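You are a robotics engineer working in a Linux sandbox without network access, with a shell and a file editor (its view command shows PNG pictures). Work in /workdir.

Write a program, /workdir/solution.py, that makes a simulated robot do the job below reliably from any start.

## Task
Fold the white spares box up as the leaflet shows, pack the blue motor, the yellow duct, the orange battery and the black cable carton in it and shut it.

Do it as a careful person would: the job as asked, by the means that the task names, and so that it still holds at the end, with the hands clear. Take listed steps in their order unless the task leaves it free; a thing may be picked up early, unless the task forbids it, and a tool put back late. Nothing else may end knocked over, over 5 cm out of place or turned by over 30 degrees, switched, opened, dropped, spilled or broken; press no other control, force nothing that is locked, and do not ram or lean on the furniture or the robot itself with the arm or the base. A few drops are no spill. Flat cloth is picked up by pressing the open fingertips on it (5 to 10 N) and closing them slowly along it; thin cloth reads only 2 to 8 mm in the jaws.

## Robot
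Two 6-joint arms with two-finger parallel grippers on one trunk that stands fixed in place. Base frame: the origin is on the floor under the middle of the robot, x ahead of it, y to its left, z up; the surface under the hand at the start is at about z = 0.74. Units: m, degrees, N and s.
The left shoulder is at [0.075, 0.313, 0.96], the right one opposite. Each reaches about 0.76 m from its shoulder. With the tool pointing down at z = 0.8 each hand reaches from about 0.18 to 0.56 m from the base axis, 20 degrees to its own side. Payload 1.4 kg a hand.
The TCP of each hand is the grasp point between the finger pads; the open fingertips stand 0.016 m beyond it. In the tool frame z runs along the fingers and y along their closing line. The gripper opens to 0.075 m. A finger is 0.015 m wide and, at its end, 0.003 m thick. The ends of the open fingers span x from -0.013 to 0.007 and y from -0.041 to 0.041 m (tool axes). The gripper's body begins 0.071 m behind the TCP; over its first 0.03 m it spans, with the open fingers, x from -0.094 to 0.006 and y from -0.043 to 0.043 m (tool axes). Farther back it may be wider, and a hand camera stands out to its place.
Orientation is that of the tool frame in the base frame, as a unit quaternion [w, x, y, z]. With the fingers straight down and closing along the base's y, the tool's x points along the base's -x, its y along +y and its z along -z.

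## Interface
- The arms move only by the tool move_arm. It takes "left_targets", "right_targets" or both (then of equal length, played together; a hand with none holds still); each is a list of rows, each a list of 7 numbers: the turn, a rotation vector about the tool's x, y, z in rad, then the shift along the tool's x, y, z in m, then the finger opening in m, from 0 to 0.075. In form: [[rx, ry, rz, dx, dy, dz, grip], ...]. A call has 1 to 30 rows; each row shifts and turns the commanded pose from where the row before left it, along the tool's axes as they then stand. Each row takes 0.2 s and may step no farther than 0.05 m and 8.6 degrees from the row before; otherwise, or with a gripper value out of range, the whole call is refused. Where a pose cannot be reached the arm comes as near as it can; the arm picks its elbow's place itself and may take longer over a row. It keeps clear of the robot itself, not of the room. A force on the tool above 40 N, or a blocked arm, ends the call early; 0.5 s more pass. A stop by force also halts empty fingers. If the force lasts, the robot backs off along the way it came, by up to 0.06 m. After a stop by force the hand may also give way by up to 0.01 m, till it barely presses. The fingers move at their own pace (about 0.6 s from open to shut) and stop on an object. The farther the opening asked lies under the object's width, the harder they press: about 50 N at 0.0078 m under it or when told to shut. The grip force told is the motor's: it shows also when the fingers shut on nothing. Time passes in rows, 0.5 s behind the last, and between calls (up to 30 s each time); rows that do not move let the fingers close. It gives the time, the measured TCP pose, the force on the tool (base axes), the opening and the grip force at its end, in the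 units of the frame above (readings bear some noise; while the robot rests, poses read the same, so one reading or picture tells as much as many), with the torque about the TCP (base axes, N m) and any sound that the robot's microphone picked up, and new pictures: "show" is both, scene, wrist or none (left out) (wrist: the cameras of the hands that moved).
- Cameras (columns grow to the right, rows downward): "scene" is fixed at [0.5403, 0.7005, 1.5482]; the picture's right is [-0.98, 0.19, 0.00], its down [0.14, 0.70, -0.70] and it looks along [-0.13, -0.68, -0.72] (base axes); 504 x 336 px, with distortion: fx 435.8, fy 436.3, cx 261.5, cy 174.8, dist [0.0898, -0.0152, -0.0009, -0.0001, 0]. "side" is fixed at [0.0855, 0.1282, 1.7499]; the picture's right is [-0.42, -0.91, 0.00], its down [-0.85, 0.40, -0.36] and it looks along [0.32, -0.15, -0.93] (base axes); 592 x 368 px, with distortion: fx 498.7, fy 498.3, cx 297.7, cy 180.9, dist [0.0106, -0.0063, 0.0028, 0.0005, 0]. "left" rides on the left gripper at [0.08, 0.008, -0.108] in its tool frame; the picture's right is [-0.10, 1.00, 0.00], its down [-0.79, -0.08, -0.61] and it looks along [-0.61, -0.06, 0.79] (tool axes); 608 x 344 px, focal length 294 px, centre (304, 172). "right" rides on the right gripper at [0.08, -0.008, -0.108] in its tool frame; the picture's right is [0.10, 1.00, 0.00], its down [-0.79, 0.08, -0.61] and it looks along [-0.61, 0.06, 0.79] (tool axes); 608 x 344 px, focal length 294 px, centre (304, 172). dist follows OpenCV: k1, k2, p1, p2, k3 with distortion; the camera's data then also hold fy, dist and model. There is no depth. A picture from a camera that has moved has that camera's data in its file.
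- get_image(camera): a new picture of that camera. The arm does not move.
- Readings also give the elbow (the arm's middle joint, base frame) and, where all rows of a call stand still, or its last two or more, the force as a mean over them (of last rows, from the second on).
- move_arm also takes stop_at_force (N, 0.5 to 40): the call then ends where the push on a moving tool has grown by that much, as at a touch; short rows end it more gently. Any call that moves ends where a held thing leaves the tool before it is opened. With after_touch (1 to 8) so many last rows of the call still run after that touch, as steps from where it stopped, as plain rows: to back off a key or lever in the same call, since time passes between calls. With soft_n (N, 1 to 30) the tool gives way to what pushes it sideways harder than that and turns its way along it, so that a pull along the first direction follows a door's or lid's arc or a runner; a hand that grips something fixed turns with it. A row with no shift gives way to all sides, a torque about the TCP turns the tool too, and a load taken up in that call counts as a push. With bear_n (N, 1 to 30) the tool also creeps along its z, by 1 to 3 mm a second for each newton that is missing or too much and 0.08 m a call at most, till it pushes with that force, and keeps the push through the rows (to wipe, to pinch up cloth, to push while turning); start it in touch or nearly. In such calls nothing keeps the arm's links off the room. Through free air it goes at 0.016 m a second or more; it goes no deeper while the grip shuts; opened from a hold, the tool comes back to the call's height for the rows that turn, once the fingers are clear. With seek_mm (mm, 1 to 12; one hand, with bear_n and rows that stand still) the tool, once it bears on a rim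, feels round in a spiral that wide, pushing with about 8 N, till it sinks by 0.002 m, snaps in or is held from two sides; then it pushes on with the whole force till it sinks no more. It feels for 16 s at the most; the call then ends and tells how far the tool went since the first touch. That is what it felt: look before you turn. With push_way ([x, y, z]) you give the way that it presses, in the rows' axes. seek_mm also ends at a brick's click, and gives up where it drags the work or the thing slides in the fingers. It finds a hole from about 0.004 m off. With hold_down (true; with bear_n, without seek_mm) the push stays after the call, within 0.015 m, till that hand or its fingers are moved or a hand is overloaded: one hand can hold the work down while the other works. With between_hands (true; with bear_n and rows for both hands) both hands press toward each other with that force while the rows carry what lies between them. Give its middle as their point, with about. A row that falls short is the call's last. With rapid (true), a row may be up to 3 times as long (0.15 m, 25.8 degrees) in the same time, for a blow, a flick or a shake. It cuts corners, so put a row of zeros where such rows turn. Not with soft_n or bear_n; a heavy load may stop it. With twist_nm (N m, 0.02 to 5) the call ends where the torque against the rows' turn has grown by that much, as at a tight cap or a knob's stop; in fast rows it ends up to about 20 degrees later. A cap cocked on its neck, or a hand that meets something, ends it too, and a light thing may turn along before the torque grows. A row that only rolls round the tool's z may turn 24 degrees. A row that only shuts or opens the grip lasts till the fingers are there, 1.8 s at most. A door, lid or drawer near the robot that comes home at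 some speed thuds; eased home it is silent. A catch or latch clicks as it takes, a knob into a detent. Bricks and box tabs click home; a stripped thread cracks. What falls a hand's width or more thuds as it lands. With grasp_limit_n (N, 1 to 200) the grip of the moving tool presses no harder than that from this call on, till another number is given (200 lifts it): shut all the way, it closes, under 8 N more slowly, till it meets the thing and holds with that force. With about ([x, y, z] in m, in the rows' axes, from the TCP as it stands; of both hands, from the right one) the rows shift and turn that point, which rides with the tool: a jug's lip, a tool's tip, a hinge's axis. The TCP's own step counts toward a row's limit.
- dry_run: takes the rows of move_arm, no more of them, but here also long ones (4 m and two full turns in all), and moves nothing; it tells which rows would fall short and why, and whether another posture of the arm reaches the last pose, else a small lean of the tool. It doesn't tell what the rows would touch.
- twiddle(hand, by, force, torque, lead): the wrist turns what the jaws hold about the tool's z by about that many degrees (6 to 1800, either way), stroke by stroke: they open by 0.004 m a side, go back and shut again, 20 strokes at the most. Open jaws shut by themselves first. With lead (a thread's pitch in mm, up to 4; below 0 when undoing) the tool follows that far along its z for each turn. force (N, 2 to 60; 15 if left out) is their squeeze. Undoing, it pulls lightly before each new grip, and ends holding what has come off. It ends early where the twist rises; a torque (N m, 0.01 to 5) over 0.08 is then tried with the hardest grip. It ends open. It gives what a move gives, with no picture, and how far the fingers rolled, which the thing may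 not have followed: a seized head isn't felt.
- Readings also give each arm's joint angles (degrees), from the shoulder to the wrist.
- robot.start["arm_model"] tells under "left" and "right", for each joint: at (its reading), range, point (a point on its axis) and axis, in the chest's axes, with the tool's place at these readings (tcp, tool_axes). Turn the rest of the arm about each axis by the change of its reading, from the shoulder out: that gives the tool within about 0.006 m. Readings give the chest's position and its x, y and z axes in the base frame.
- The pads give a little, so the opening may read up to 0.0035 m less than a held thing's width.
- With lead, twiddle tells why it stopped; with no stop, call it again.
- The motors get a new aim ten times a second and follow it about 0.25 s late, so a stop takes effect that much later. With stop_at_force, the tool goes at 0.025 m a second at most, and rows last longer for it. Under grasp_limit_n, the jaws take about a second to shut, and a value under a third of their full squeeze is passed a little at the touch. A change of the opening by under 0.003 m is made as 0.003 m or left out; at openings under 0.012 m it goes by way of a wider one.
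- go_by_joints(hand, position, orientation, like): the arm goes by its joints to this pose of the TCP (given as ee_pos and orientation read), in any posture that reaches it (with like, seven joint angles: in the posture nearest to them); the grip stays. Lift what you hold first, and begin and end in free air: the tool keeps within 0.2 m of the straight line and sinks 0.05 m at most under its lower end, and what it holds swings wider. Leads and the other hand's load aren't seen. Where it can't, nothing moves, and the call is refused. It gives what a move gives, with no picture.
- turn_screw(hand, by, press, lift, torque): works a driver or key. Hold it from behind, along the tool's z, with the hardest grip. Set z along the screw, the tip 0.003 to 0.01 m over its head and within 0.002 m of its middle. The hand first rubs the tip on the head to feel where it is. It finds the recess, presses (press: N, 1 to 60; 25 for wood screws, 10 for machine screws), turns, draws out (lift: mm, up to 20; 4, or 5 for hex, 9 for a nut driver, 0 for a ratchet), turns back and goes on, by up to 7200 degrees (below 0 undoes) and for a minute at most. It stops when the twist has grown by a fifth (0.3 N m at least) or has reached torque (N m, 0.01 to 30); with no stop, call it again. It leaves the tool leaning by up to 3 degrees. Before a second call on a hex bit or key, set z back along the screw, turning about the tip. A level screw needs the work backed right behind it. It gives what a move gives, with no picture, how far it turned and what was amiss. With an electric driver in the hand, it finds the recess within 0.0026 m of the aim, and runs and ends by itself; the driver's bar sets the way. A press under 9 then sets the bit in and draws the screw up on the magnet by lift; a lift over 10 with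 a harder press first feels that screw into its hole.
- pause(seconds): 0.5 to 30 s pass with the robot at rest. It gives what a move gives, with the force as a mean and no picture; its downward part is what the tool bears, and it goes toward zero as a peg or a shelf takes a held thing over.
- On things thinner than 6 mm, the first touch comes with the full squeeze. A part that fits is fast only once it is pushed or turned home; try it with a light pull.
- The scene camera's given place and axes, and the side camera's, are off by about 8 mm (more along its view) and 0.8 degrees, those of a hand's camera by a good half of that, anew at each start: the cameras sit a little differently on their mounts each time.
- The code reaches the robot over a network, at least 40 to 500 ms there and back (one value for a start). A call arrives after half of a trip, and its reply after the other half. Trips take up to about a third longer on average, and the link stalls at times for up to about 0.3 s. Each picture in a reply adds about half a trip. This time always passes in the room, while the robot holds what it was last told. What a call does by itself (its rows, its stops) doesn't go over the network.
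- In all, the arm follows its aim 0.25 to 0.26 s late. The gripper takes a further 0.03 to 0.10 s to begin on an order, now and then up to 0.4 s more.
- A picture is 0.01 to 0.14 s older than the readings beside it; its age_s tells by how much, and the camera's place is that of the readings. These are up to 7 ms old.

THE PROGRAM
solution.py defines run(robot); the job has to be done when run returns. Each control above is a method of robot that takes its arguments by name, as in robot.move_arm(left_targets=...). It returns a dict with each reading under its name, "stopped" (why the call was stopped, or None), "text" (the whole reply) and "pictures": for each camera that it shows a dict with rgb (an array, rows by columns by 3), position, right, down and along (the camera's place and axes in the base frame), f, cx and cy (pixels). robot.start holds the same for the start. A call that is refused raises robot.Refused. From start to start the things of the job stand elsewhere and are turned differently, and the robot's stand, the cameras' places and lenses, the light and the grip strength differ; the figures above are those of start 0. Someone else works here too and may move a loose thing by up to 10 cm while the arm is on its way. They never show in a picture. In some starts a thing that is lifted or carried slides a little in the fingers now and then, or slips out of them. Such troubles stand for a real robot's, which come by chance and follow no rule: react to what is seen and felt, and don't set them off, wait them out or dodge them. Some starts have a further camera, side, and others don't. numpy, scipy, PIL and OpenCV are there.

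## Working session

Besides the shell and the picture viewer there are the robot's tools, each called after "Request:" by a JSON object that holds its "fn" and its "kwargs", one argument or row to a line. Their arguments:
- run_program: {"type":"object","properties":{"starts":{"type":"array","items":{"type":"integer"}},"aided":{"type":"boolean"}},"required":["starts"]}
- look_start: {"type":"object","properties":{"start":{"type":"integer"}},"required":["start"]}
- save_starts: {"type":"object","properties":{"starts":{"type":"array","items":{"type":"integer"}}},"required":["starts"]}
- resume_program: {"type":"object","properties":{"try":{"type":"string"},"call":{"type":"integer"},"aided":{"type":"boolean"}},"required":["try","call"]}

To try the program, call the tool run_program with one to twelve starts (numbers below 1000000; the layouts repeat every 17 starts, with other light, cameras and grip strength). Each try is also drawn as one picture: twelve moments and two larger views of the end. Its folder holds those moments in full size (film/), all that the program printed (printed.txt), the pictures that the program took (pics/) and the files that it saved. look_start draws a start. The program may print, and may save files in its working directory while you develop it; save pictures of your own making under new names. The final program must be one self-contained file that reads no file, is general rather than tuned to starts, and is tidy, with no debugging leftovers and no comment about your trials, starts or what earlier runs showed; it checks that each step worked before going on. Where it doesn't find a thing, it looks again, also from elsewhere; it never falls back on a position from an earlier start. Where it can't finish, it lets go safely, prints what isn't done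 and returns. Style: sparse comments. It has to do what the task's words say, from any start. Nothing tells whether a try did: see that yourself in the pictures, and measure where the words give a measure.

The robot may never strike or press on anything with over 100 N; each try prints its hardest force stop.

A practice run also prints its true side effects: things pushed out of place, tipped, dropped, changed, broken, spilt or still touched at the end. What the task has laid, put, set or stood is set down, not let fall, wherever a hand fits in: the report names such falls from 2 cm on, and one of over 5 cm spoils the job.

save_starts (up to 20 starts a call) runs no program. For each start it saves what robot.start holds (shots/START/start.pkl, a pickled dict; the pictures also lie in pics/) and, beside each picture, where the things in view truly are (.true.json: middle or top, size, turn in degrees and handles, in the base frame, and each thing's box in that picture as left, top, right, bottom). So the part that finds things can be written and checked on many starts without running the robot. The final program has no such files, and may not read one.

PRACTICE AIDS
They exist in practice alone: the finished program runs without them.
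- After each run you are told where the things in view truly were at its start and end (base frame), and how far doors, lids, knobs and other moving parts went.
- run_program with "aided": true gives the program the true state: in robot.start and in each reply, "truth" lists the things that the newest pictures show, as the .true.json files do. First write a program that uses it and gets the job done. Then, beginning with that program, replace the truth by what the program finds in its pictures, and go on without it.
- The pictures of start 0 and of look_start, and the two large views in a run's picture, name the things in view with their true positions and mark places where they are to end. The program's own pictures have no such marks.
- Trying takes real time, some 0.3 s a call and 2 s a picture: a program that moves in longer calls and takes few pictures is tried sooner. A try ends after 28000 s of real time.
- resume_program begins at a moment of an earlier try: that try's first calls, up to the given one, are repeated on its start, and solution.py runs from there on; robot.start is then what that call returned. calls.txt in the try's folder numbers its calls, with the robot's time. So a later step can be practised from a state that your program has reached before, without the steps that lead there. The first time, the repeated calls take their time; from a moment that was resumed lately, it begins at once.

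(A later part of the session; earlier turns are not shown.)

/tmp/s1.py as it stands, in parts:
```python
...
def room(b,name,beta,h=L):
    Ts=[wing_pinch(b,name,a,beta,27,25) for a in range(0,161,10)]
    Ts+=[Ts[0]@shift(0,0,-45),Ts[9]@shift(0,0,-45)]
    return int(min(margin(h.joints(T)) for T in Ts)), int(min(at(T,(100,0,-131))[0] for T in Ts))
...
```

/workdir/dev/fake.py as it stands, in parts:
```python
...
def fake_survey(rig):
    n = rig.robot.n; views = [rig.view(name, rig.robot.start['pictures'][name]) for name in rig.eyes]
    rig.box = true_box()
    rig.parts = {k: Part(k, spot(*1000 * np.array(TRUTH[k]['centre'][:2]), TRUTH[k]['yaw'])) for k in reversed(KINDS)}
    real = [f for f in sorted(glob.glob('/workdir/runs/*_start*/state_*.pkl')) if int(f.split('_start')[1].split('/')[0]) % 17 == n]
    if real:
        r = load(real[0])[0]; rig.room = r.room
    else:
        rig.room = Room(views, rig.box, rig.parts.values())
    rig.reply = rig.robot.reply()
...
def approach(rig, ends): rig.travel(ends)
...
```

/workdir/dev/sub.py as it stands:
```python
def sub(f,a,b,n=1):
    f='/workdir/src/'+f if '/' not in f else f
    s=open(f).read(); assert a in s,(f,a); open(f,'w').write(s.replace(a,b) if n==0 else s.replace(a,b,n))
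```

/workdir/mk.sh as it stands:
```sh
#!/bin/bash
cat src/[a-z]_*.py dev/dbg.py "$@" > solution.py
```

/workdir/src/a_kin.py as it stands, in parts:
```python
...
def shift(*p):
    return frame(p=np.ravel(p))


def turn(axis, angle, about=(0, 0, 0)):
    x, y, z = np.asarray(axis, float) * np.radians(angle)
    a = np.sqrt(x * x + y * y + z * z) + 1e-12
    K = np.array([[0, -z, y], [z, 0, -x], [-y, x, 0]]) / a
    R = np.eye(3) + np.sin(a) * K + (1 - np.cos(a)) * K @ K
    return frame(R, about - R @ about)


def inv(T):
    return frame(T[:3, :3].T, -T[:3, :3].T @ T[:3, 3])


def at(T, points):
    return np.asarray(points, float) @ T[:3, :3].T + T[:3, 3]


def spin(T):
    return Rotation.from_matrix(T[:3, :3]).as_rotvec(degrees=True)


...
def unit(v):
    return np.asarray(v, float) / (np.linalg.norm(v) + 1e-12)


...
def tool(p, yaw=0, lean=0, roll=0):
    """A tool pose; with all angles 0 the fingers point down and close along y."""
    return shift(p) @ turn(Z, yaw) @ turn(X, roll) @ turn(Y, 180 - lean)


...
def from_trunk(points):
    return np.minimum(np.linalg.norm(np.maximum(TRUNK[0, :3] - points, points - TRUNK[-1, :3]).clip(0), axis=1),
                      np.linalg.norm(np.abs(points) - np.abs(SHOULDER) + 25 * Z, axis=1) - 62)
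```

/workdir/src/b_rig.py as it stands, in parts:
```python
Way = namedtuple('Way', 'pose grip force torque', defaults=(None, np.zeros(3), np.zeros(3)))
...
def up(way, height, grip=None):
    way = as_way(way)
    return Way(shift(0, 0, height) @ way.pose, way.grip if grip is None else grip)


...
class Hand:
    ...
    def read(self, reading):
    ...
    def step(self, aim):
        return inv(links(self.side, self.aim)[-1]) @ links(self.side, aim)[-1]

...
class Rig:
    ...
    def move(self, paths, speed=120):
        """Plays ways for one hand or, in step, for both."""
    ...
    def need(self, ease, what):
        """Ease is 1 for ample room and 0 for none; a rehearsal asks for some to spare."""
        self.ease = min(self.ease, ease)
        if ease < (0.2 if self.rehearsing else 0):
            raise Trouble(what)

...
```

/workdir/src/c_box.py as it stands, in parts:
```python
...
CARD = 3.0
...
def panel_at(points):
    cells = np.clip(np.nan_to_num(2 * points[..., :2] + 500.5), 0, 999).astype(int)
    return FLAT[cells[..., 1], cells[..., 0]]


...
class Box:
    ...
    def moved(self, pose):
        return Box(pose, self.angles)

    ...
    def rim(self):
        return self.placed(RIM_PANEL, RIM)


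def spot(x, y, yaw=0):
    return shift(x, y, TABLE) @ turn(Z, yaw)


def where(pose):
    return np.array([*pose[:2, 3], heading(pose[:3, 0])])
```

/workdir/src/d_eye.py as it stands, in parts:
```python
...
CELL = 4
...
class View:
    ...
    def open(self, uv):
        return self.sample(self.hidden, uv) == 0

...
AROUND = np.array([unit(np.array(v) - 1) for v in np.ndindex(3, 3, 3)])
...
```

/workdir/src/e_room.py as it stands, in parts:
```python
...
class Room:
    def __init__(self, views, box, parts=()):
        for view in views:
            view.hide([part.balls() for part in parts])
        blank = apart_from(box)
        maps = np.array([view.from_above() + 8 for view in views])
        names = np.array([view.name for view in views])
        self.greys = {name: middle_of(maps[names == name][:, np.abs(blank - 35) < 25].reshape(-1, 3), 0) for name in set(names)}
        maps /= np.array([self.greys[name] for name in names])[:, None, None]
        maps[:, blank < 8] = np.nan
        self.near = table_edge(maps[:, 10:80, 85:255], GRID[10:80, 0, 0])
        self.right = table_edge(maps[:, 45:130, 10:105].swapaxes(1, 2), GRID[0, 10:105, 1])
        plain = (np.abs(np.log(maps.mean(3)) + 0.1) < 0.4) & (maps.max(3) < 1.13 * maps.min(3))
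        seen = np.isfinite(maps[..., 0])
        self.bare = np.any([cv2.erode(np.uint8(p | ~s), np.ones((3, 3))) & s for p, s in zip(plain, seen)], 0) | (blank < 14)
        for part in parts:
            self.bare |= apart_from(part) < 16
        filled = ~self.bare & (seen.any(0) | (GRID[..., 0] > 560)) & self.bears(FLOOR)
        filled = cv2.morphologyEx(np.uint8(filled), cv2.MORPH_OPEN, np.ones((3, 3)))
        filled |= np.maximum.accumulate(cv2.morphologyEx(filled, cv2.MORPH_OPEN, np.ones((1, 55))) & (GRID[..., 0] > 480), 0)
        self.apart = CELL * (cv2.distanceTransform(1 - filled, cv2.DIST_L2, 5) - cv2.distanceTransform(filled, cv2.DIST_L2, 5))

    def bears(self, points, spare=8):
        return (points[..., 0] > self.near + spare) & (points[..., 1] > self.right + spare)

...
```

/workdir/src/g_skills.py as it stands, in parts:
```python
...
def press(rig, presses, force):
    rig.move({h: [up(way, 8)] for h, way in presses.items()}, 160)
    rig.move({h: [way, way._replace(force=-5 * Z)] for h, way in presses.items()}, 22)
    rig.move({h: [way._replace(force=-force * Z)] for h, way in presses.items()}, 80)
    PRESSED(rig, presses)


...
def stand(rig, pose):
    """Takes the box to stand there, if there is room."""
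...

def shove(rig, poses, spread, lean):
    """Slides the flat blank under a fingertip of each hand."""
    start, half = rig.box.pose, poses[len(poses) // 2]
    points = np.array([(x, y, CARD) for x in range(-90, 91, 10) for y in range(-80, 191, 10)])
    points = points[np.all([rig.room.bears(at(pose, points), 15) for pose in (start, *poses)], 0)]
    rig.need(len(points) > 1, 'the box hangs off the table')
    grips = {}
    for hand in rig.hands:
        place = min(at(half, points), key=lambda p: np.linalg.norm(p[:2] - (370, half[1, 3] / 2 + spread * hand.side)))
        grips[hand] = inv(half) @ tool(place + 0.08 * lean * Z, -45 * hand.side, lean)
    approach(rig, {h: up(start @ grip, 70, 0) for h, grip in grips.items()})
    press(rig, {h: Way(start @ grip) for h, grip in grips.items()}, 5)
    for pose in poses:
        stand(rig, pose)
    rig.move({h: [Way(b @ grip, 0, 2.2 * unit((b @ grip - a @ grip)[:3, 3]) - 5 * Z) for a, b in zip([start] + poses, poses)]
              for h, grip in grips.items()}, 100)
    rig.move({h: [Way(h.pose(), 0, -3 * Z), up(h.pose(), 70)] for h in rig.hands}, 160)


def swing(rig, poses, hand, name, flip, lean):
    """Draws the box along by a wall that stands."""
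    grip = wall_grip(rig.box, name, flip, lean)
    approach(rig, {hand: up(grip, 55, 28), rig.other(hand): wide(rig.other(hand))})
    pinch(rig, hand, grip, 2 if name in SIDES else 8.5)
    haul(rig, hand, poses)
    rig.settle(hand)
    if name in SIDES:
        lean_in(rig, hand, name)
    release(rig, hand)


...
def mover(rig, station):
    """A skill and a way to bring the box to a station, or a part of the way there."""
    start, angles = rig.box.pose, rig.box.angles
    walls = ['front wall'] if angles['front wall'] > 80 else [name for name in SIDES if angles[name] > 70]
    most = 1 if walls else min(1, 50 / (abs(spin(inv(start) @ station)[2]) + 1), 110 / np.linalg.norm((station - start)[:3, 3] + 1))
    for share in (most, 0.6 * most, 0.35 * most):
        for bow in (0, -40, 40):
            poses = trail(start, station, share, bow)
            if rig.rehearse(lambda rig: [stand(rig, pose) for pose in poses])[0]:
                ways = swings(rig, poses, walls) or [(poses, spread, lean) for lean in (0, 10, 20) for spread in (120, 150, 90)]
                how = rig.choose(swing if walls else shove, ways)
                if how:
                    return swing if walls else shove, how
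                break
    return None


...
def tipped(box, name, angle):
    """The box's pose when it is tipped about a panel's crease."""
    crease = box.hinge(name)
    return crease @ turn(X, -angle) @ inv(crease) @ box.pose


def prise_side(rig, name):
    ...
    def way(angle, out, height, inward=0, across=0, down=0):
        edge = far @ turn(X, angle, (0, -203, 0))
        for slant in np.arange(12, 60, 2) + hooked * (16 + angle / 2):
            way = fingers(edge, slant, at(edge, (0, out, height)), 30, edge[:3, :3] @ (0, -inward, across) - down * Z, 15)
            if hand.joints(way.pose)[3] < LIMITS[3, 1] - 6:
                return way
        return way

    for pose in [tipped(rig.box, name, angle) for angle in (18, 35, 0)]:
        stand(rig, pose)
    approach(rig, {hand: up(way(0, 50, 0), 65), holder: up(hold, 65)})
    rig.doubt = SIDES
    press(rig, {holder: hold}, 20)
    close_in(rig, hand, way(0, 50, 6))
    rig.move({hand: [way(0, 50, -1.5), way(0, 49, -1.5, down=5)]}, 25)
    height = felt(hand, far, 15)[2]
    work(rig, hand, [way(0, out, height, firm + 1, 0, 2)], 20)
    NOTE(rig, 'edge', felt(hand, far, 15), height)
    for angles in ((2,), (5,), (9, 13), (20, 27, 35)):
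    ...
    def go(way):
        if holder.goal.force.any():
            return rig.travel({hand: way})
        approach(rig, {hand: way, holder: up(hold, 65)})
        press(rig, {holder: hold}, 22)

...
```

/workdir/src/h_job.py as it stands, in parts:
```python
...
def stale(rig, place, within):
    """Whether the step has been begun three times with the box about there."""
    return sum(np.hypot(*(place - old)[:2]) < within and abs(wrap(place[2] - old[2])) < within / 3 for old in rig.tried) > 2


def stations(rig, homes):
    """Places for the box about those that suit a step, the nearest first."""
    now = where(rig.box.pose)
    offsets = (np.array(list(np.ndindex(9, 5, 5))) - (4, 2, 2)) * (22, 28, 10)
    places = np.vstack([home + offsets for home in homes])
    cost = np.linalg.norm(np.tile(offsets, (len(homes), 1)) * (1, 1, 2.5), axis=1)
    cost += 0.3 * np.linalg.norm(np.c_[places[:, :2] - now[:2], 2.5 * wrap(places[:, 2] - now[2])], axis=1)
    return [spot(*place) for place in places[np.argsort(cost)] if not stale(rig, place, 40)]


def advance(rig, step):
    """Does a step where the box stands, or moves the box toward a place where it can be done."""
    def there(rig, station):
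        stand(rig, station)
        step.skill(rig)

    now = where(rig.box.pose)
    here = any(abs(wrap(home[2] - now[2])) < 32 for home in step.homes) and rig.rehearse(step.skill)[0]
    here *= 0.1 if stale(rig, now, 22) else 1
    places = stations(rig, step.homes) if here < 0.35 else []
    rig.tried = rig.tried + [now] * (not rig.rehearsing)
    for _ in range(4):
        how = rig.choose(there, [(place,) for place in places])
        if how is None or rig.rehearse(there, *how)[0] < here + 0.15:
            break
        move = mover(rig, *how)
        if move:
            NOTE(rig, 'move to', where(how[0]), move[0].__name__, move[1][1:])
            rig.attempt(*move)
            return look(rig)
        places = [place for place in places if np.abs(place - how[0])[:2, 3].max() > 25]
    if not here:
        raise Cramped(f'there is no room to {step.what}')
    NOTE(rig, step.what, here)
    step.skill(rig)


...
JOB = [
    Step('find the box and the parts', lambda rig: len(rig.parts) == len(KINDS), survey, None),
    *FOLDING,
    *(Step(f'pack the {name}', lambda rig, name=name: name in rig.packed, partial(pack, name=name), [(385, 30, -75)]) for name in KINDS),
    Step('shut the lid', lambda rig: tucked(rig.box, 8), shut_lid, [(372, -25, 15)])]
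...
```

```bash
cd /workdir; python3 - <<'E'
exec(open('/workdir/dev/sub.py').read())
s=open('src/g_skills.py').read()
old=s[s.index('def shove('):s.index('def swing(')]
new='''def shove(rig, poses, spread, lean):
    """Slides the flat blank under a fingertip of each hand; they creep on the card, so they go farther than it is to go."""
    start, half = rig.box.pose, poses[3]
    points = np.array([(x, y, CARD) for x in range(-110, 111, 10) for y in range(-120, 201, 10)])
    points = points[(panel_at(points[:, None] + 28 * AROUND) >= 0).all(1)]
    points = at(half, points[np.all([rig.room.bears(at(pose, points), 15) for pose in (start, *poses)], 0)])
    rig.need(len(points) > 1, 'the box hangs off the table')
    places = {h: min(points, key=lambda p: np.linalg.norm(p[:2] - (370, half[1, 3] / 2 + spread * h.side))) for h in rig.hands}
    middle = at(inv(half), sum(places.values()) / 2)
    leads = [shift(1.25 * at(pose - start, middle)) @ start @ turn(Z, 1.6 * spin(inv(start) @ pose)[2], middle) for pose in (start, *poses)]
    grips = {h: inv(leads[4]) @ tool(place + 0.08 * lean * Z, -45 * h.side, lean) for h, place in places.items()}

    def drag(before, after):
        ahead = unit((after - before)[:3, 3])
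        return Way(shift(8 * ahead) @ after, 0, 2.2 * ahead - 5 * Z)

    approach(rig, {h: up(start @ grip, 70, 0) for h, grip in grips.items()})
    press(rig, {h: Way(start @ grip) for h, grip in grips.items()}, 5)
    for pose in poses:
        stand(rig, pose)
    rig.move({h: [drag(a @ grip, b @ grip) for a, b in zip(leads, leads[1:])] for h, grip in grips.items()}, 100)
    rig.move({h: [Way(h.pose(), 0, -3 * Z), up(h.pose(), 70)] for h in rig.hands}, 160)


'''
sub('g_skills.py', old, new)
sub('g_skills.py', "min(1, 50 / (abs(spin(inv(start) @ station)[2]) + 1), 110 / np.linalg.norm((station - start)[:3, 3] + 1))",
    "min(1, 34 / (abs(spin(inv(start) @ station)[2]) + 1), 90 / np.linalg.norm((station - start)[:3, 3] + 1))")
sub('g_skills.py', "for spread in (120, 150, 90)]", "for spread in (150, 120, 90)]")
sub('g_skills.py', """    for pose in [tipped(rig.box, name, angle) for angle in (18, 35, 0)]:
        stand(rig, pose)
""", """    rims = np.vstack([rig.box.moved(tipped(rig.box, name, angle)).rim() for angle in (12, 22, 35)])
    rig.need(from_trunk(rims).min() / 12, 'the blank would meet the trunk')
""")
sub('e_room.py', "self.apart = CELL * (cv2.distanceTransform(1 - filled, cv2.DIST_L2, 5) - cv2.distanceTransform(filled, cv2.DIST_L2, 5))",
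    "self.apart = CELL * (1 + cv2.distanceTransform(1 - filled, cv2.DIST_L2, 5) - cv2.distanceTransform(filled, cv2.DIST_L2, 5))")
sub('h_job.py', '''def stations(rig, homes):
    """Places for the box about those that suit a step, the nearest first."""
    now = where(rig.box.pose)
    offsets = (np.array(list(np.ndindex(9, 5, 5))) - (4, 2, 2)) * (22, 28, 10)
''', '''def stations(rig, homes, again):
    """Places for the box about those that suit a step, the nearest first; stale ones come last, if at all."""
    now = where(rig.box.pose)
    offsets = (np.array(list(np.ndindex(17, 5, 5))) - (8, 2, 2)) * (11, 28, 10)
''')
sub('h_job.py', "    return [spot(*place) for place in places[np.argsort(cost)] if not stale(rig, place, 40)]\n",
"""    old = np.array([stale(rig, place, 40) for place in places])
    return [spot(*places[k]) for k in np.argsort(cost + 1e4 * old) if again or not old[k]]
""")
sub('h_job.py', "places = stations(rig, step.homes) if here < 0.35 else []", "places = stations(rig, step.homes, not here) if here < 0.35 else []")
E
sed -i 's/r = load(real\[0\])\[0\]; rig.room = r.room/r = load(real[0])[0]; rig.room = r.room; rig.room.apart = rig.room.apart + 4 * (int(real[0].split("runs\/")[1][:3]) < 75)/' dev/fake.py
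export OMP_NUM_THREADS=1 OPENBLAS_NUM_THREADS=1; ./mk.sh; (python3 dev/fake.py -v 16 > /tmp/f16.txt 2>&1 &  python3 dev/fake.py -v 5 > /tmp/f5.txt 2>&1; wait); cat /tmp/f16.txt /tmp/f5.txt | cut -c1-170
```

```text
  box [336.  39.  -4.] off [0. 0. 0.] near/right 192 -272 {}
  0 awkward (black cable carton)
  18.3 parked black cable carton [ 384.  -220.    13.9]
  18.3 move to [414.  10.  90.] shove (120 0)
  35.5 move to [414.  10.  90.] shove (150 0)
  52.1 move to [414.  10.  90.] shove (150 0)
  68.3 raise the sides 0.81
  177.5 fold in the ears of the left side 1
  225.3 fold in the ears of the right side 1
  273.1 move to [399.  48.  -8.] swing (left left side 1 15)
  291.9 roll in the front wall 0.56
  349.5 raise the lid 0.39
  378.6 move to [436. -55.   0.] swing (right front wall 1 15)
  393.6 fold the left wing 1
  429.9 move to [365. -30.  32.] swing (right front wall 1 15)
  445.3 fold the right wing 1
  476.8 move to [380.   0. -15.] swing (left front wall 1 15)
  492.8 fold the flap 1
  519.2 move to [385.  30. -75.] swing (left front wall 1 15)
  536.2 pack the black cable carton 1
  555.2 pack the orange battery 1
  574.4 pack the yellow duct 1
  599.8 pack the blue motor 1
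  624.8 move to [372. -25.  15.] swing (left front wall 1 15)
  640.6 shut the lid 0.78
>> The box is folded, packed and shut.
16 time 679 calls 335 cpu 47 {'parks': 1, 'moves': 9}
  box [265.  56. -72.] off [0. 0. 0.] near/right 192 -324 {}
  0 awkward (blue motor yellow duct orange battery black cable carton)
  16.5 parked blue motor [432. 372.  11.]
  31.4 parked yellow duct [352.  340.    7.8]
  50.5 parked orange battery [272.  276.   -6.5]
  67.6 parked black cable carton [ 400.  -236.    10.7]
  67.6 move to [326.  10. -90.] shove (120 10)
  83.6 raise the sides 0.81
  192.8 move to [337.  10. -90.] swing (left left side -1 15)
  208.6 fold in the ears of the left side 0.51
  255.8 fold in the ears of the right side 0.51
  303.0 move to [388.  20. -18.] swing (left right side 1 15)
  322.6 roll in the front wall 0.91
  381.8 move to [390. -10.   0.] swing (left front wall 1 15)
  397.0 raise the lid 0.89
  426.1 move to [436. -55.   0.] swing (right front wall 1 15)
  441.3 fold the left wing 1
  477.6 move to [365. -30.  32.] swing (right front wall 1 15)
  493.0 fold the right wing 1
  524.5 move to [380.   0. -15.] swing (left front wall 1 15)
  540.5 fold the flap 1
  566.9 move to [385.  30. -75.] swing (left front wall 1 15)
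  583.9 pack the black cable carton 1
  603.1 pack the orange battery 0.84
  624.3 pack the yellow duct 1
  646.9 pack the blue motor 1
  669.7 move to [372. -25.  15.] swing (left front wall 1 15)
  685.5 shut the lid 0.78
>> The box is folded, packed and shut.
5 time 724 calls 369 cpu 36 {'parks': 4, 'moves': 9}
```

```bash
cd /workdir; export OMP_NUM_THREADS=1 OPENBLAS_NUM_THREADS=1; (timeout 560 python3 dev/fake.py 0 1 2 3 4 6 7 > /tmp/fa.txt 2>&1 &  timeout 560 python3 dev/fake.py 8 9 10 11 12 13 14 15 > /tmp/fb.txt 2>&1; wait); cat /tmp/fa.txt /tmp/fb.txt | cut -c1-170
```

```text
0 time 648 calls 317 cpu 23 {'moves': 8}
1 time 685 calls 339 cpu 24 {'parks': 2, 'moves': 8}
2 time 716 calls 358 cpu 28 {'parks': 3, 'moves': 9}
3 time 679 calls 338 cpu 24 {'parks': 2, 'moves': 8}
4 time 701 calls 349 cpu 25 {'parks': 3, 'moves': 8}
6 time 688 calls 339 cpu 22 {'parks': 2, 'moves': 8}
7 time 741 calls 366 cpu 30 {'parks': 3, 'moves': 10}
8 time 665 calls 327 cpu 28 {'parks': 1, 'moves': 8}
9 time 715 calls 354 cpu 33 {'parks': 2, 'moves': 10}
10 time 699 calls 346 cpu 30 {'parks': 2, 'moves': 9}
11 time 690 calls 339 cpu 29 {'parks': 2, 'moves': 8}
12 time 691 calls 338 cpu 26 {'parks': 2, 'moves': 8}
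13 time 650 calls 322 cpu 19 {'parks': 2, 'moves': 6}
14 time 678 calls 341 cpu 21 {'parks': 3, 'moves': 7}
15 time 719 calls 354 cpu 27 {'parks': 2, 'moves': 10}
```

```bash
cd /workdir; cat dev/e.py; echo ----; cat dev/r.py; echo ----; cat dev/snap.py
```

```text
DBG.update(most=2)
_rf = shut_lid
def shut_lid(rig, *a):
    if not rig.rehearsing: DBG.update(trace='LB BW LID FL left right', split=2)
    try: _rf(rig, *a)
    finally: DBG.update(trace='', split=0)
JOB[-1] = JOB[-1]._replace(skill=shut_lid)
----
_rf = roll_front
def roll_front(rig, *a):
    if not rig.rehearsing: DBG.update(trace='LS RS LF RF FW WT IW right', split=3)
    try: _rf(rig, *a)
    finally: DBG.update(trace='', split=0)
roll_front.__name__ = 'roll_front'
_NOTE = NOTE
def NOTE(rig, label, *v):
    _NOTE(rig, label, *v)
    if label == 'curl' and not rig.rehearsing: SNAP(rig, 'curl%d' % rig.reply['time'])
----

def SNAP(rig, label):
    if rig.rehearsing: return
    out = []
    for name in (*rig.eyes, 'left', 'right'):
        v = rig.view(name); uv = v.pixels(rig.box.rim()); uv = uv[uv[:, 0] > -1e3]; H, W = v.white.shape
        lo = np.clip(uv.min(0) - 25, 0, (W - 40, H - 40)).astype(int); hi = np.clip(uv.max(0) + 25, lo + 40, (W, H)).astype(int)
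        z = min(600 / (hi[0] - lo[0]), 380 / (hi[1] - lo[1]), 5)
        I = cv2.resize(np.uint8(v.rgb[lo[1]:hi[1], lo[0]:hi[0], ::-1]), None, fx=z, fy=z, interpolation=cv2.INTER_CUBIC)
        T = np.zeros((380, 600, 3), np.uint8); T[:I.shape[0], :I.shape[1]] = I[:380, :600]; out.append(T)
    out += [0 * out[0]] * (len(out) % 2)
    cv2.imwrite(f'snap_{label}.png', np.vstack([np.hstack(out[i:i + 2]) for i in range(0, len(out), 2)]))
    a = angles(); log('  snap', label, *[f'{SHORT[n]}={a[n]:.0f}' + '?' * (TRUTH['white spares box ' + next(p for p in PARTS_ if MINE[p] == n)]['when'] < rig.reply['time']) for n in NAMES if n in a])
```

```bash
cd /workdir; cat > dev/t.py <<'E'
def _traced(fn, what):
    def wrapped(rig, *a):
        if not rig.rehearsing: DBG.update(trace=what)
        try: fn(rig, *a)
        finally:
            if not rig.rehearsing: DBG.update(trace='')
    wrapped.__name__ = fn.__name__
    return wrapped
roll_front = _traced(roll_front, 'LS RS LF RF FW WT IW right')
shut_lid = _traced(shut_lid, 'LB RB BW LID LW RW FL left right')
JOB[-1] = JOB[-1]._replace(skill=shut_lid)
E
./mk.sh dev/t.py; cp -r src bak/src_2040
```

```text
(no output)
```

Request:
{"fn": "run_program", "kwargs": {
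  "starts": [34,35,36,37,38,39,41,42,43,44,49,50],
  "aided": true
}}

```text
start 34: the program ran to its end; ended at 1060 s after 755 calls; force stops 0; side effects: none; picture: runs/075_start34/film.png
truly, at the start (base frame, m): white spares box middle [0.442, 0.069, 0.741], turned 101.0 degrees; blue motor middle [0.34, 0.307, 0.754], turned -18.0 degrees; white spares box inside top [0.44, 0.069, 0.743], turned 101.0 degrees; yellow duct middle [0.546, 0.265, 0.753], turned 122.0 degrees; orange battery middle [0.26, -0.199, 0.75], turned -120.0 degrees; black cable carton middle [0.348, -0.211, 0.749], turned -78.0 degrees; white spares box right back ear middle [0.341, 0.174, 0.741], turned to 0.0 degrees (shut 90.0, open 0.0); white spares box left lid wing middle [0.309, -0.071, 0.741], turned to 0.0 degrees (shut 90.0, open 0.0); white spares box right side middle [0.418, 0.189, 0.741], turned to 0.0 degrees (shut 90.0, open 0.0); white spares box left back ear middle [0.387, -0.066, 0.741], turned to 0.0 degrees (shut 90.0, open 0.0); white spares box right lid wing middle [0.266, 0.149, 0.741], turned to 0.0 degrees (shut 90.0, open 0.0); white spares box back wall middle [0.363, 0.054, 0.741], turned to -0.0 degrees (shut 90.0, open 0.0); white spares box left side middle [0.465, -0.051, 0.741], turned to 0.0 degrees (shut 90.0, open 0.0); white spares box right front ear middle [0.498, 0.204, 0.741], turned to -0.0 degrees (shut 90.0, open 0.0); white spares box lid middle [0.29, 0.04, 0.741], turned to -0.0 degrees (shut 90.0, open 0.0); white spares box lid flap middle [0.221, 0.026, 0.741], turned to 0.0 degrees (shut 90.0, open 0.0)
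truly, at the end (base frame, m): white spares box middle [0.368, -0.034, 0.741], turned 4.0 degrees; white spares box inside top [0.368, -0.032, 0.743], turned 4.0 degrees; front guard middle [0.465, 0.545, 0.767], turned -90.0 degrees; propeller middle [0.477, 0.715, 0.752], turned -75.0 degrees; white spares box wall top middle [0.372, -0.09, 0.783], turned to 79.8 degrees (shut 90.0, open 0.0)
truly, parts that move: white spares box right back ear turns from 90 (shut) to 0 (open) degrees: 0 at the start, -76.2 to 155.9 on the way, 89.4 at the end; white spares box left lid wing turns from 90 (shut) to 0 (open) degrees: 0 at the start, 0 to 158.1 on the way, 90.3 at the end; white spares box right side turns from 90 (shut) to 0 (open) degrees: 0 at the start, -0.1 to 159.9 on the way, 91.7 at the end; white spares box left back ear turns from 90 (shut) to 0 (open) degrees: 0 at the start, -73.1 to 159.3 on the way, 89.4 at the end; white spares box right lid wing turns from 90 (shut) to 0 (open) degrees: 0 at the start, 0 to 156.1 on the way, 89.1 at the end; white spares box back wall turns from 90 (shut) to 0 (open) degrees: -0 at the start, -0.4 to 90.7 on the way, 87 at the end; white spares box left side turns from 90 (shut) to 0 (open) degrees: 0 at the start, -0.1 to 159 on the way, 91.7 at the end; white spares box right front ear turns from 90 (shut) to 0 (open) degrees: -0 at the start, -76.3 to 166.2 on the way, 89.5 at the end
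Trying to pack the black cable carton: the fingers missed the black cable carton.
The box is folded, packed and shut.

start 35: the program ran to its end; ended at 959 s after 784 calls; force stops 1, the hardest at 40 N; side effects: none; picture: runs/075_start35/film.png
truly, at the start (base frame, m): white spares box middle [0.416, 0.074, 0.741], turned 70.0 degrees; blue motor middle [0.542, 0.318, 0.754], turned 79.0 degrees; white spares box inside top [0.415, 0.075, 0.743], turned 70.0 degrees; yellow duct middle [0.383, 0.293, 0.753], turned -23.0 degrees; orange battery middle [0.495, -0.211, 0.75], turned 147.0 degrees; black cable carton middle [0.394, -0.202, 0.749], turned -25.0 degrees; white spares box left side middle [0.373, -0.041, 0.741], turned to 0.0 degrees (shut 90.0, open 0.0); white spares box left back ear middle [0.3, -0.013, 0.741], turned to 0.0 degrees (shut 90.0, open 0.0); white spares box left front ear middle [0.45, -0.069, 0.741], turned to 0.0 degrees (shut 90.0, open 0.0); white spares box left lid wing middle [0.23, 0.024, 0.741], turned to 0.0 degrees (shut 90.0, open 0.0); white spares box back wall middle [0.342, 0.102, 0.741], turned to -0.0 degrees (shut 90.0, open 0.0); white spares box right lid wing middle [0.309, 0.234, 0.741], turned to 0.0 degrees (shut 90.0, open 0.0); white spares box lid middle [0.272, 0.128, 0.741], turned to -0.0 degrees (shut 90.0, open 0.0); white spares box lid flap middle [0.206, 0.152, 0.741], turned to -0.0 degrees (shut 90.0, open 0.0); white spares box front wall middle [0.491, 0.046, 0.741], turned to -0.0 degrees (shut 90.0, open 0.0); white spares box right back ear middle [0.385, 0.216, 0.741], turned to 0.0 degrees (shut 90.0, open 0.0)
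truly, at the end (base frame, m): white spares box inside top [0.359, -0.032, 0.743], turned 4.0 degrees; spinner nut middle [0.415, 0.455, 0.749], turned -90.0 degrees; guard ring nut middle [0.41, 0.535, 0.746], turned -90.0 degrees; desk fan motor middle [0.41, 0.62, 0.778], turned -90.0 degrees; front guard middle [0.565, 0.495, 0.767], turned -90.0 degrees; propeller middle [0.577, 0.665, 0.752], turned -75.0 degrees; white spares box wall top middle [0.363, -0.09, 0.783], turned to 79.8 degrees (shut 90.0, open 0.0)
truly, parts that move: white spares box left side turns from 90 (shut) to 0 (open) degrees: 0 at the start, -0.1 to 160.4 on the way, 91.7 at the end; white spares box left back ear turns from 90 (shut) to 0 (open) degrees: 0 at the start, -77.9 to 158.7 on the way, 89.4 at the end; white spares box left front ear turns from 90 (shut) to 0 (open) degrees: 0 at the start, -77.9 to 164.3 on the way, 89.5 at the end; white spares box left lid wing turns from 90 (shut) to 0 (open) degrees: 0 at the start, 0 to 157.8 on the way, 90.2 at the end; white spares box back wall turns from 90 (shut) to 0 (open) degrees: -0 at the start, -0.4 to 90.7 on the way, 87 at the end; white spares box right lid wing turns from 90 (shut) to 0 (open) degrees: 0 at the start, 0 to 157.4 on the way, 89.4 at the end; white spares box lid turns from 90 (shut) to 0 (open) degrees: -0 at the start, -0.2 to 95.6 on the way, 94.9 at the end; white spares box lid flap turns from 90 (shut) to 0 (open) degrees: -0 at the start, -10.9 to 136.6 on the way, 84.6 at the end
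Trying to raise the lid: the arm fell short.
Trying to fold the left wing: the arm fell short.
The box is folded, packed and shut.

start 36: the program ran to its end; ended at 1106 s after 809 calls; force stops 0; side effects: none; picture: runs/075_start36/film.png
truly, at the start (base frame, m): white spares box middle [0.521, 0.013, 0.741], turned 91.0 degrees; blue motor middle [0.681, 0.214, 0.754], turned 172.0 degrees; white spares box inside top [0.519, 0.013, 0.743], turned 91.0 degrees; yellow duct middle [0.485, 0.271, 0.753], turned 12.0 degrees; orange battery middle [0.494, -0.32, 0.75], turned -27.0 degrees; black cable carton middle [0.416, -0.216, 0.749], turned 39.0 degrees; desk fan motor middle [0.46, 0.52, 0.778], turned -90.0 degrees; guard ring nut middle [0.46, 0.435, 0.746], turned -90.0 degrees; spinner nut middle [0.465, 0.355, 0.749], turned -90.0 degrees; front guard middle [0.615, 0.395, 0.767], turned -90.0 degrees; white spares box right lid wing middle [0.362, 0.122, 0.741], turned to 0.0 degrees (shut 90.0, open 0.0)
truly, at the end (base frame, m): white spares box inside top [0.383, -0.039, 0.743], turned 15.0 degrees; desk fan motor middle [0.46, 0.52, 0.778], turned -90.0 degrees; guard ring nut middle [0.46, 0.435, 0.746], turned -90.0 degrees; spinner nut middle [0.465, 0.355, 0.749], turned -90.0 degrees; front guard middle [0.615, 0.395, 0.767], turned -90.0 degrees
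truly, parts that move: white spares box right lid wing turns from 90 (shut) to 0 (open) degrees: 0 at the start, 0 to 157 on the way, 89.6 at the end; white spares box right back ear turns from 90 (shut) to 0 (open) degrees: 0 at the start, -76.1 to 158.3 on the way, 89.4 at the end; white spares box lid turns from 90 (shut) to 0 (open) degrees: -0 at the start, -1.4 to 94.3 on the way, 92.7 at the end; white spares box lid flap turns from 90 (shut) to 0 (open) degrees: -0 at the start, -14.3 to 132.2 on the way, 86.6 at the end; white spares box back wall turns from 90 (shut) to 0 (open) degrees: -0 at the start, -0.3 to 90.8 on the way, 86.8 at the end; white spares box right side turns from 90 (shut) to 0 (open) degrees: 0 at the start, -0.1 to 159.9 on the way, 91.7 at the end; white spares box left lid wing turns from 90 (shut) to 0 (open) degrees: 0 at the start, 0 to 156 on the way, 89.4 at the end; white spares box right front ear turns from 90 (shut) to 0 (open) degrees: -0 at the start, -76.1 to 167.7 on the way, 89.5 at the end
Trying to make room: the left hand cannot reach so far.
Trying to fold in the ears of the left side: the fingers missed the left back ear.
The box is folded, packed and shut.

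start 37: the program ran to its end; ended at 1273 s after 952 calls; force stops 0; side effects: none; picture: runs/075_start37/film.png
truly, at the start (base frame, m): white spares box middle [0.431, 0.058, 0.741], turned -65.0 degrees; blue motor middle [0.549, 0.329, 0.754], turned -21.0 degrees; white spares box inside top [0.432, 0.059, 0.743], turned -65.0 degrees; yellow duct middle [0.364, 0.364, 0.753], turned -78.0 degrees; orange battery middle [0.472, -0.148, 0.75], turned 64.0 degrees; black cable carton middle [0.669, -0.094, 0.749], turned 158.0 degrees; white spares box left front ear middle [0.305, 0.135, 0.741], turned to -0.0 degrees (shut 90.0, open 0.0); white spares box left side middle [0.379, 0.169, 0.741], turned to 0.0 degrees (shut 90.0, open 0.0); white spares box left back ear middle [0.451, 0.202, 0.741], turned to 0.0 degrees (shut 90.0, open 0.0); white spares box front wall middle [0.358, 0.025, 0.741], turned to -0.0 degrees (shut 90.0, open 0.0); white spares box wall top middle [0.337, 0.015, 0.741], turned to -0.0 degrees (shut 90.0, open 0.0); white spares box inner wall middle [0.316, 0.005, 0.741], turned to 0.0 degrees (shut 90.0, open 0.0); white spares box back wall middle [0.503, 0.092, 0.741], turned to -0.0 degrees (shut 90.0, open 0.0); white spares box left lid wing middle [0.525, 0.226, 0.741], turned to 0.0 degrees (shut 90.0, open 0.0); white spares box right front ear middle [0.408, -0.086, 0.741], turned to -0.0 degrees (shut 90.0, open 0.0); white spares box lid middle [0.571, 0.124, 0.741], turned to -0.0 degrees (shut 90.0, open 0.0)
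truly, at the end (base frame, m): white spares box middle [0.378, -0.053, 0.741], turned 1.0 degrees; blue motor middle [0.316, -0.026, 0.757], turned -21.0 degrees; white spares box inside top [0.378, -0.051, 0.743], turned 1.0 degrees; yellow duct middle [0.444, -0.023, 0.756], turned -91.0 degrees; orange battery middle [0.362, -0.03, 0.753], turned 92.0 degrees; black cable carton middle [0.398, -0.044, 0.752], turned -88.0 degrees; spinner nut middle [0.415, 0.505, 0.749], turned -90.0 degrees; guard ring nut middle [0.41, 0.585, 0.746], turned -90.0 degrees; desk fan motor middle [0.41, 0.67, 0.778], turned -90.0 degrees; front guard middle [0.565, 0.545, 0.767], turned -90.0 degrees; white spares box wall top middle [0.38, -0.109, 0.783], turned to 81.8 degrees (shut 90.0, open 0.0); white spares box front wall middle [0.38, -0.112, 0.762], turned to 89.3 degrees (shut 90.0, open 0.0); white spares box inner wall middle [0.379, -0.105, 0.763], turned to 97.1 degrees (shut 90.0, open 0.0)
truly, parts that move: white spares box left front ear turns from 90 (shut) to 0 (open) degrees: -0 at the start, -75.2 to 157.8 on the way, 89.5 at the end; white spares box left side turns from 90 (shut) to 0 (open) degrees: 0 at the start, -0.1 to 159.7 on the way, 90 at the end; white spares box left back ear turns from 90 (shut) to 0 (open) degrees: 0 at the start, -75.1 to 168.7 on the way, 89.3 at the end; white spares box front wall turns from 90 (shut) to 0 (open) degrees: -0 at the start, -0.1 to 90.8 on the way, 89.3 at the end; white spares box wall top turns from 90 (shut) to 0 (open) degrees: -0 at the start, -0 to 98.5 on the way, 81.8 at the end; white spares box inner wall turns from 90 (shut) to 0 (open) degrees: 0 at the start, 0 to 109.8 on the way, 97.1 at the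 end; white spares box back wall turns from 90 (shut) to 0 (open) degrees: -0 at the start, -0.3 to 91 on the way, 52 at the end; white spares box left lid wing turns from 90 (shut) to 0 (open) degrees: 0 at the start, 0 to 157.5 on the way, 88.1 at the end
Trying to pack the orange battery: the fingers missed the orange battery.
Trying to shut the lid: the flap will not go in.
Trying to shut the lid: there is no room to shut the lid.
Trying to shut the lid: there is no room to shut the lid.
Trying to shut the lid: there is no room to shut the lid.
Trying to shut the lid: there is no room to shut the lid.
Trying to shut the lid: there is no room to shut the lid.
Trying to shut the lid: there is no room to shut the lid.
Trying to shut the lid: there is no room to shut the lid.
Trying to shut the lid: there is no room to shut the lid.
Trying to shut the lid: there is no room to shut the lid.
Trying to shut the lid: there is no room to shut the lid.
Trying to shut the lid: there is no room to shut the lid.
Trying to shut the lid: there is no room to shut the lid.
Trying to shut the lid: there is no room to shut the lid.
Trying to shut the lid: there is no room to shut the lid.
Trying to shut the lid: there is no room to shut the lid.
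Trying to shut the lid: there is no room to shut the lid.
Trying to shut the lid: there is no room to shut the lid.
Trying to shut the lid: there is no room to shut the lid.
Trying to shut the lid: there is no room to shut the lid.
Trying to shut the lid: there is no room to shut the lid.
Trying to shut the lid: there is no room to shut the lid.
Trying to shut the lid: there is no room to shut the lid.
Not done: shut the lid.

start 38: the program ran to its end; ended at 2114 s after 1397 calls; force stops 2, the hardest at 40 N; side effects: none; picture: runs/075_start38/film.png
truly, at the start (base frame, m): white spares box middle [0.444, -0.065, 0.741], turned -107.0 degrees; blue motor middle [0.565, 0.163, 0.754], turned 112.0 degrees; white spares box inside top [0.445, -0.065, 0.743], turned -107.0 degrees; yellow duct middle [0.453, 0.17, 0.753], turned -113.0 degrees; orange battery middle [0.469, -0.282, 0.75], turned 101.0 degrees; black cable carton middle [0.638, -0.285, 0.749], turned -123.0 degrees; desk fan motor middle [0.41, 0.52, 0.778], turned -90.0 degrees; guard ring nut middle [0.41, 0.435, 0.746], turned -90.0 degrees; white spares box right front ear middle [0.33, -0.157, 0.741], turned to -0.0 degrees (shut 90.0, open 0.0); white spares box right side middle [0.408, -0.181, 0.741], turned to 0.0 degrees (shut 90.0, open 0.0); spinner nut middle [0.415, 0.355, 0.749], turned -90.0 degrees; white spares box right back ear middle [0.483, -0.204, 0.741], turned to 0.0 degrees (shut 90.0, open 0.0); white spares box front wall middle [0.368, -0.041, 0.741], turned to -0.0 degrees (shut 90.0, open 0.0); white spares box wall top middle [0.345, -0.034, 0.741], turned to -0.0 degrees (shut 90.0, open 0.0); front guard middle [0.565, 0.395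, 0.767], turned -90.0 degrees; white spares box inner wall middle [0.322, -0.027, 0.741], turned to 0.0 degrees (shut 90.0, open 0.0)
truly, at the end (base frame, m): white spares box middle [0.413, -0.068, 0.741], turned 3.0 degrees; blue motor middle [0.356, -0.062, 0.757], turned 129.0 degrees; white spares box inside top [0.413, -0.067, 0.743], turned 3.0 degrees; yellow duct middle [0.483, -0.057, 0.756], turned -93.0 degrees; orange battery middle [0.394, -0.058, 0.753], turned -88.0 degrees; black cable carton middle [0.433, -0.052, 0.752], turned -88.0 degrees; desk fan motor middle [0.41, 0.52, 0.778], turned -90.0 degrees; guard ring nut middle [0.41, 0.435, 0.746], turned -90.0 degrees; spinner nut middle [0.415, 0.355, 0.749], turned -90.0 degrees; front guard middle [0.565, 0.395, 0.767], turned -90.0 degrees; propeller middle [0.577, 0.565, 0.752], turned -75.0 degrees; desk fan base middle [0.495, 0.735, 0.769], turned -90.0 degrees; white spares box wall top middle [0.416, -0.124, 0.783], turned to 84.5 degrees (shut 90.0, open 0.0); white spares box front wall middle [0.417, -0.128, 0.762], turned to 89.3 degrees (shut 90.0, open 0.0); white spares box inner wall middle [0.416, -0.121, 0.763], turned to 94.5 degrees (shut 90.0, open 0.0)
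truly, parts that move: white spares box right front ear turns from 90 (shut) to 0 (open) degrees: -0 at the start, -76.6 to 158.5 on the way, 89.5 at the end; white spares box right side turns from 90 (shut) to 0 (open) degrees: 0 at the start, -0.1 to 160.1 on the way, 90.7 at the end; white spares box right back ear turns from 90 (shut) to 0 (open) degrees: 0 at the start, -76.5 to 168.4 on the way, 89.1 at the end; white spares box front wall turns from 90 (shut) to 0 (open) degrees: -0 at the start, -0.1 to 90.8 on the way, 89.3 at the end; white spares box wall top turns from 90 (shut) to 0 (open) degrees: -0 at the start, -0 to 98.6 on the way, 84.5 at the end; white spares box inner wall turns from 90 (shut) to 0 (open) degrees: 0 at the start, 0 to 109.3 on the way, 94.5 at the end; white spares box left front ear turns from 90 (shut) to 0 (open) degrees: -0 at the start, -74.2 to 157.8 on the way, 89.5 at the end; white spares box left side turns from 90 (shut) to 0 (open) degrees: 0 at the start, -0.1 to 159.4 on the way, 90.1 at the end
Trying to pack the black cable carton: the fingers missed the black cable carton.
Trying to shut the lid: the arm fell short.
Not done: shut the lid.

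start 39: the program ran to its end; ended at 1245 s after 790 calls; force stops 2, the hardest at 40 N; side effects: none; picture: runs/075_start39/film.png
truly, at the start (base frame, m): white spares box middle [0.265, 0.056, 0.741], turned -72.0 degrees; blue motor middle [0.48, 0.324, 0.754], turned 113.0 degrees; white spares box inside top [0.267, 0.057, 0.743], turned -72.0 degrees; yellow duct middle [0.368, 0.293, 0.753], turned 35.0 degrees; orange battery middle [0.21, -0.169, 0.75], turned -56.0 degrees; black cable carton middle [0.458, -0.162, 0.749], turned 160.0 degrees; white spares box right side middle [0.303, -0.06, 0.741], turned to 0.0 degrees (shut 90.0, open 0.0); white spares box left back ear middle [0.303, 0.197, 0.741], turned to 0.0 degrees (shut 90.0, open 0.0); white spares box left lid wing middle [0.38, 0.211, 0.741], turned to 0.0 degrees (shut 90.0, open 0.0); white spares box right front ear middle [0.225, -0.085, 0.741], turned to -0.0 degrees (shut 90.0, open 0.0); white spares box right back ear middle [0.378, -0.035, 0.741], turned to 0.0 degrees (shut 90.0, open 0.0); white spares box front wall middle [0.189, 0.032, 0.741], turned to -0.0 degrees (shut 90.0, open 0.0); white spares box left side middle [0.227, 0.173, 0.741], turned to 0.0 degrees (shut 90.0, open 0.0); white spares box wall top middle [0.166, 0.024, 0.741], turned to -0.0 degrees (shut 90.0, open 0.0); white spares box back wall middle [0.341, 0.081, 0.741], turned to -0.0 degrees (shut 90.0, open 0.0); white spares box lid middle [0.412, 0.104, 0.741], turned to -0.0 degrees (shut 90.0, open 0.0)
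truly, at the end (base frame, m): white spares box inside top [0.376, -0.032, 0.743], turned 4.0 degrees; spinner nut middle [0.265, 0.455, 0.749], turned -90.0 degrees; guard ring nut middle [0.26, 0.535, 0.746], turned -90.0 degrees; desk fan motor middle [0.26, 0.62, 0.778], turned -90.0 degrees; front guard middle [0.415, 0.495, 0.767], turned -90.0 degrees; propeller middle [0.427, 0.665, 0.752], turned -75.0 degrees; desk fan base middle [0.345, 0.835, 0.769], turned -90.0 degrees
truly, parts that move: white spares box right side turns from 90 (shut) to 0 (open) degrees: 0 at the start, -0.1 to 160.2 on the way, 91.7 at the end; white spares box left back ear turns from 90 (shut) to 0 (open) degrees: 0 at the start, -72 to 168.4 on the way, 89.3 at the end; white spares box left lid wing turns from 90 (shut) to 0 (open) degrees: 0 at the start, 0 to 157.4 on the way, 90.6 at the end; white spares box right front ear turns from 90 (shut) to 0 (open) degrees: -0 at the start, -77.1 to 157.4 on the way, 89.5 at the end; white spares box right back ear turns from 90 (shut) to 0 (open) degrees: 0 at the start, -77 to 164.7 on the way, 89.4 at the end; white spares box front wall turns from 90 (shut) to 0 (open) degrees: -0 at the start, -0.1 to 90.8 on the way, 89.3 at the end; white spares box left side turns from 90 (shut) to 0 (open) degrees: 0 at the start, -0.1 to 158.8 on the way, 90.1 at the end; white spares box wall top turns from 90 (shut) to 0 (open) degrees: -0 at the start, -0 to 98.7 on the way, 83.6 at the end
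The box is folded, packed and shut.

start 41: the program ran to its end; ended at 1024 s after 832 calls; force stops 0; side effects: none; picture: runs/075_start41/film.png
truly, at the start (base frame, m): white spares box middle [0.41, 0.022, 0.741], turned 159.0 degrees; blue motor middle [0.324, 0.259, 0.754], turned -72.0 degrees; white spares box inside top [0.41, 0.021, 0.743], turned 159.0 degrees; yellow duct middle [0.596, 0.156, 0.753], turned -93.0 degrees; orange battery middle [0.651, -0.354, 0.75], turned 143.0 degrees; black cable carton middle [0.437, -0.332, 0.749], turned -13.0 degrees; white spares box right front ear middle [0.326, 0.142, 0.741], turned to -0.0 degrees (shut 90.0, open 0.0); white spares box right side middle [0.296, 0.066, 0.741], turned to 0.0 degrees (shut 90.0, open 0.0); white spares box front wall middle [0.439, 0.097, 0.741], turned to -0.0 degrees (shut 90.0, open 0.0); white spares box wall top middle [0.447, 0.119, 0.741], turned to -0.0 degrees (shut 90.0, open 0.0); white spares box inner wall middle [0.456, 0.141, 0.741], turned to 0.0 degrees (shut 90.0, open 0.0); white spares box right back ear middle [0.268, -0.008, 0.741], turned to 0.0 degrees (shut 90.0, open 0.0); white spares box back wall middle [0.382, -0.052, 0.741], turned to -0.0 degrees (shut 90.0, open 0.0); white spares box right lid wing middle [0.25, -0.084, 0.741], turned to 0.0 degrees (shut 90.0, open 0.0); spinner nut middle [0.365, 0.355, 0.749], turned -90.0 degrees; white spares box left front ear middle [0.553, 0.055, 0.741], turned to -0.0 degrees (shut 90.0, open 0.0)
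truly, at the end (base frame, m): white spares box inside top [0.373, -0.03, 0.743], turned 14.0 degrees; front guard middle [0.515, 0.395, 0.767], turned -90.0 degrees; propeller middle [0.527, 0.565, 0.752], turned -75.0 degrees
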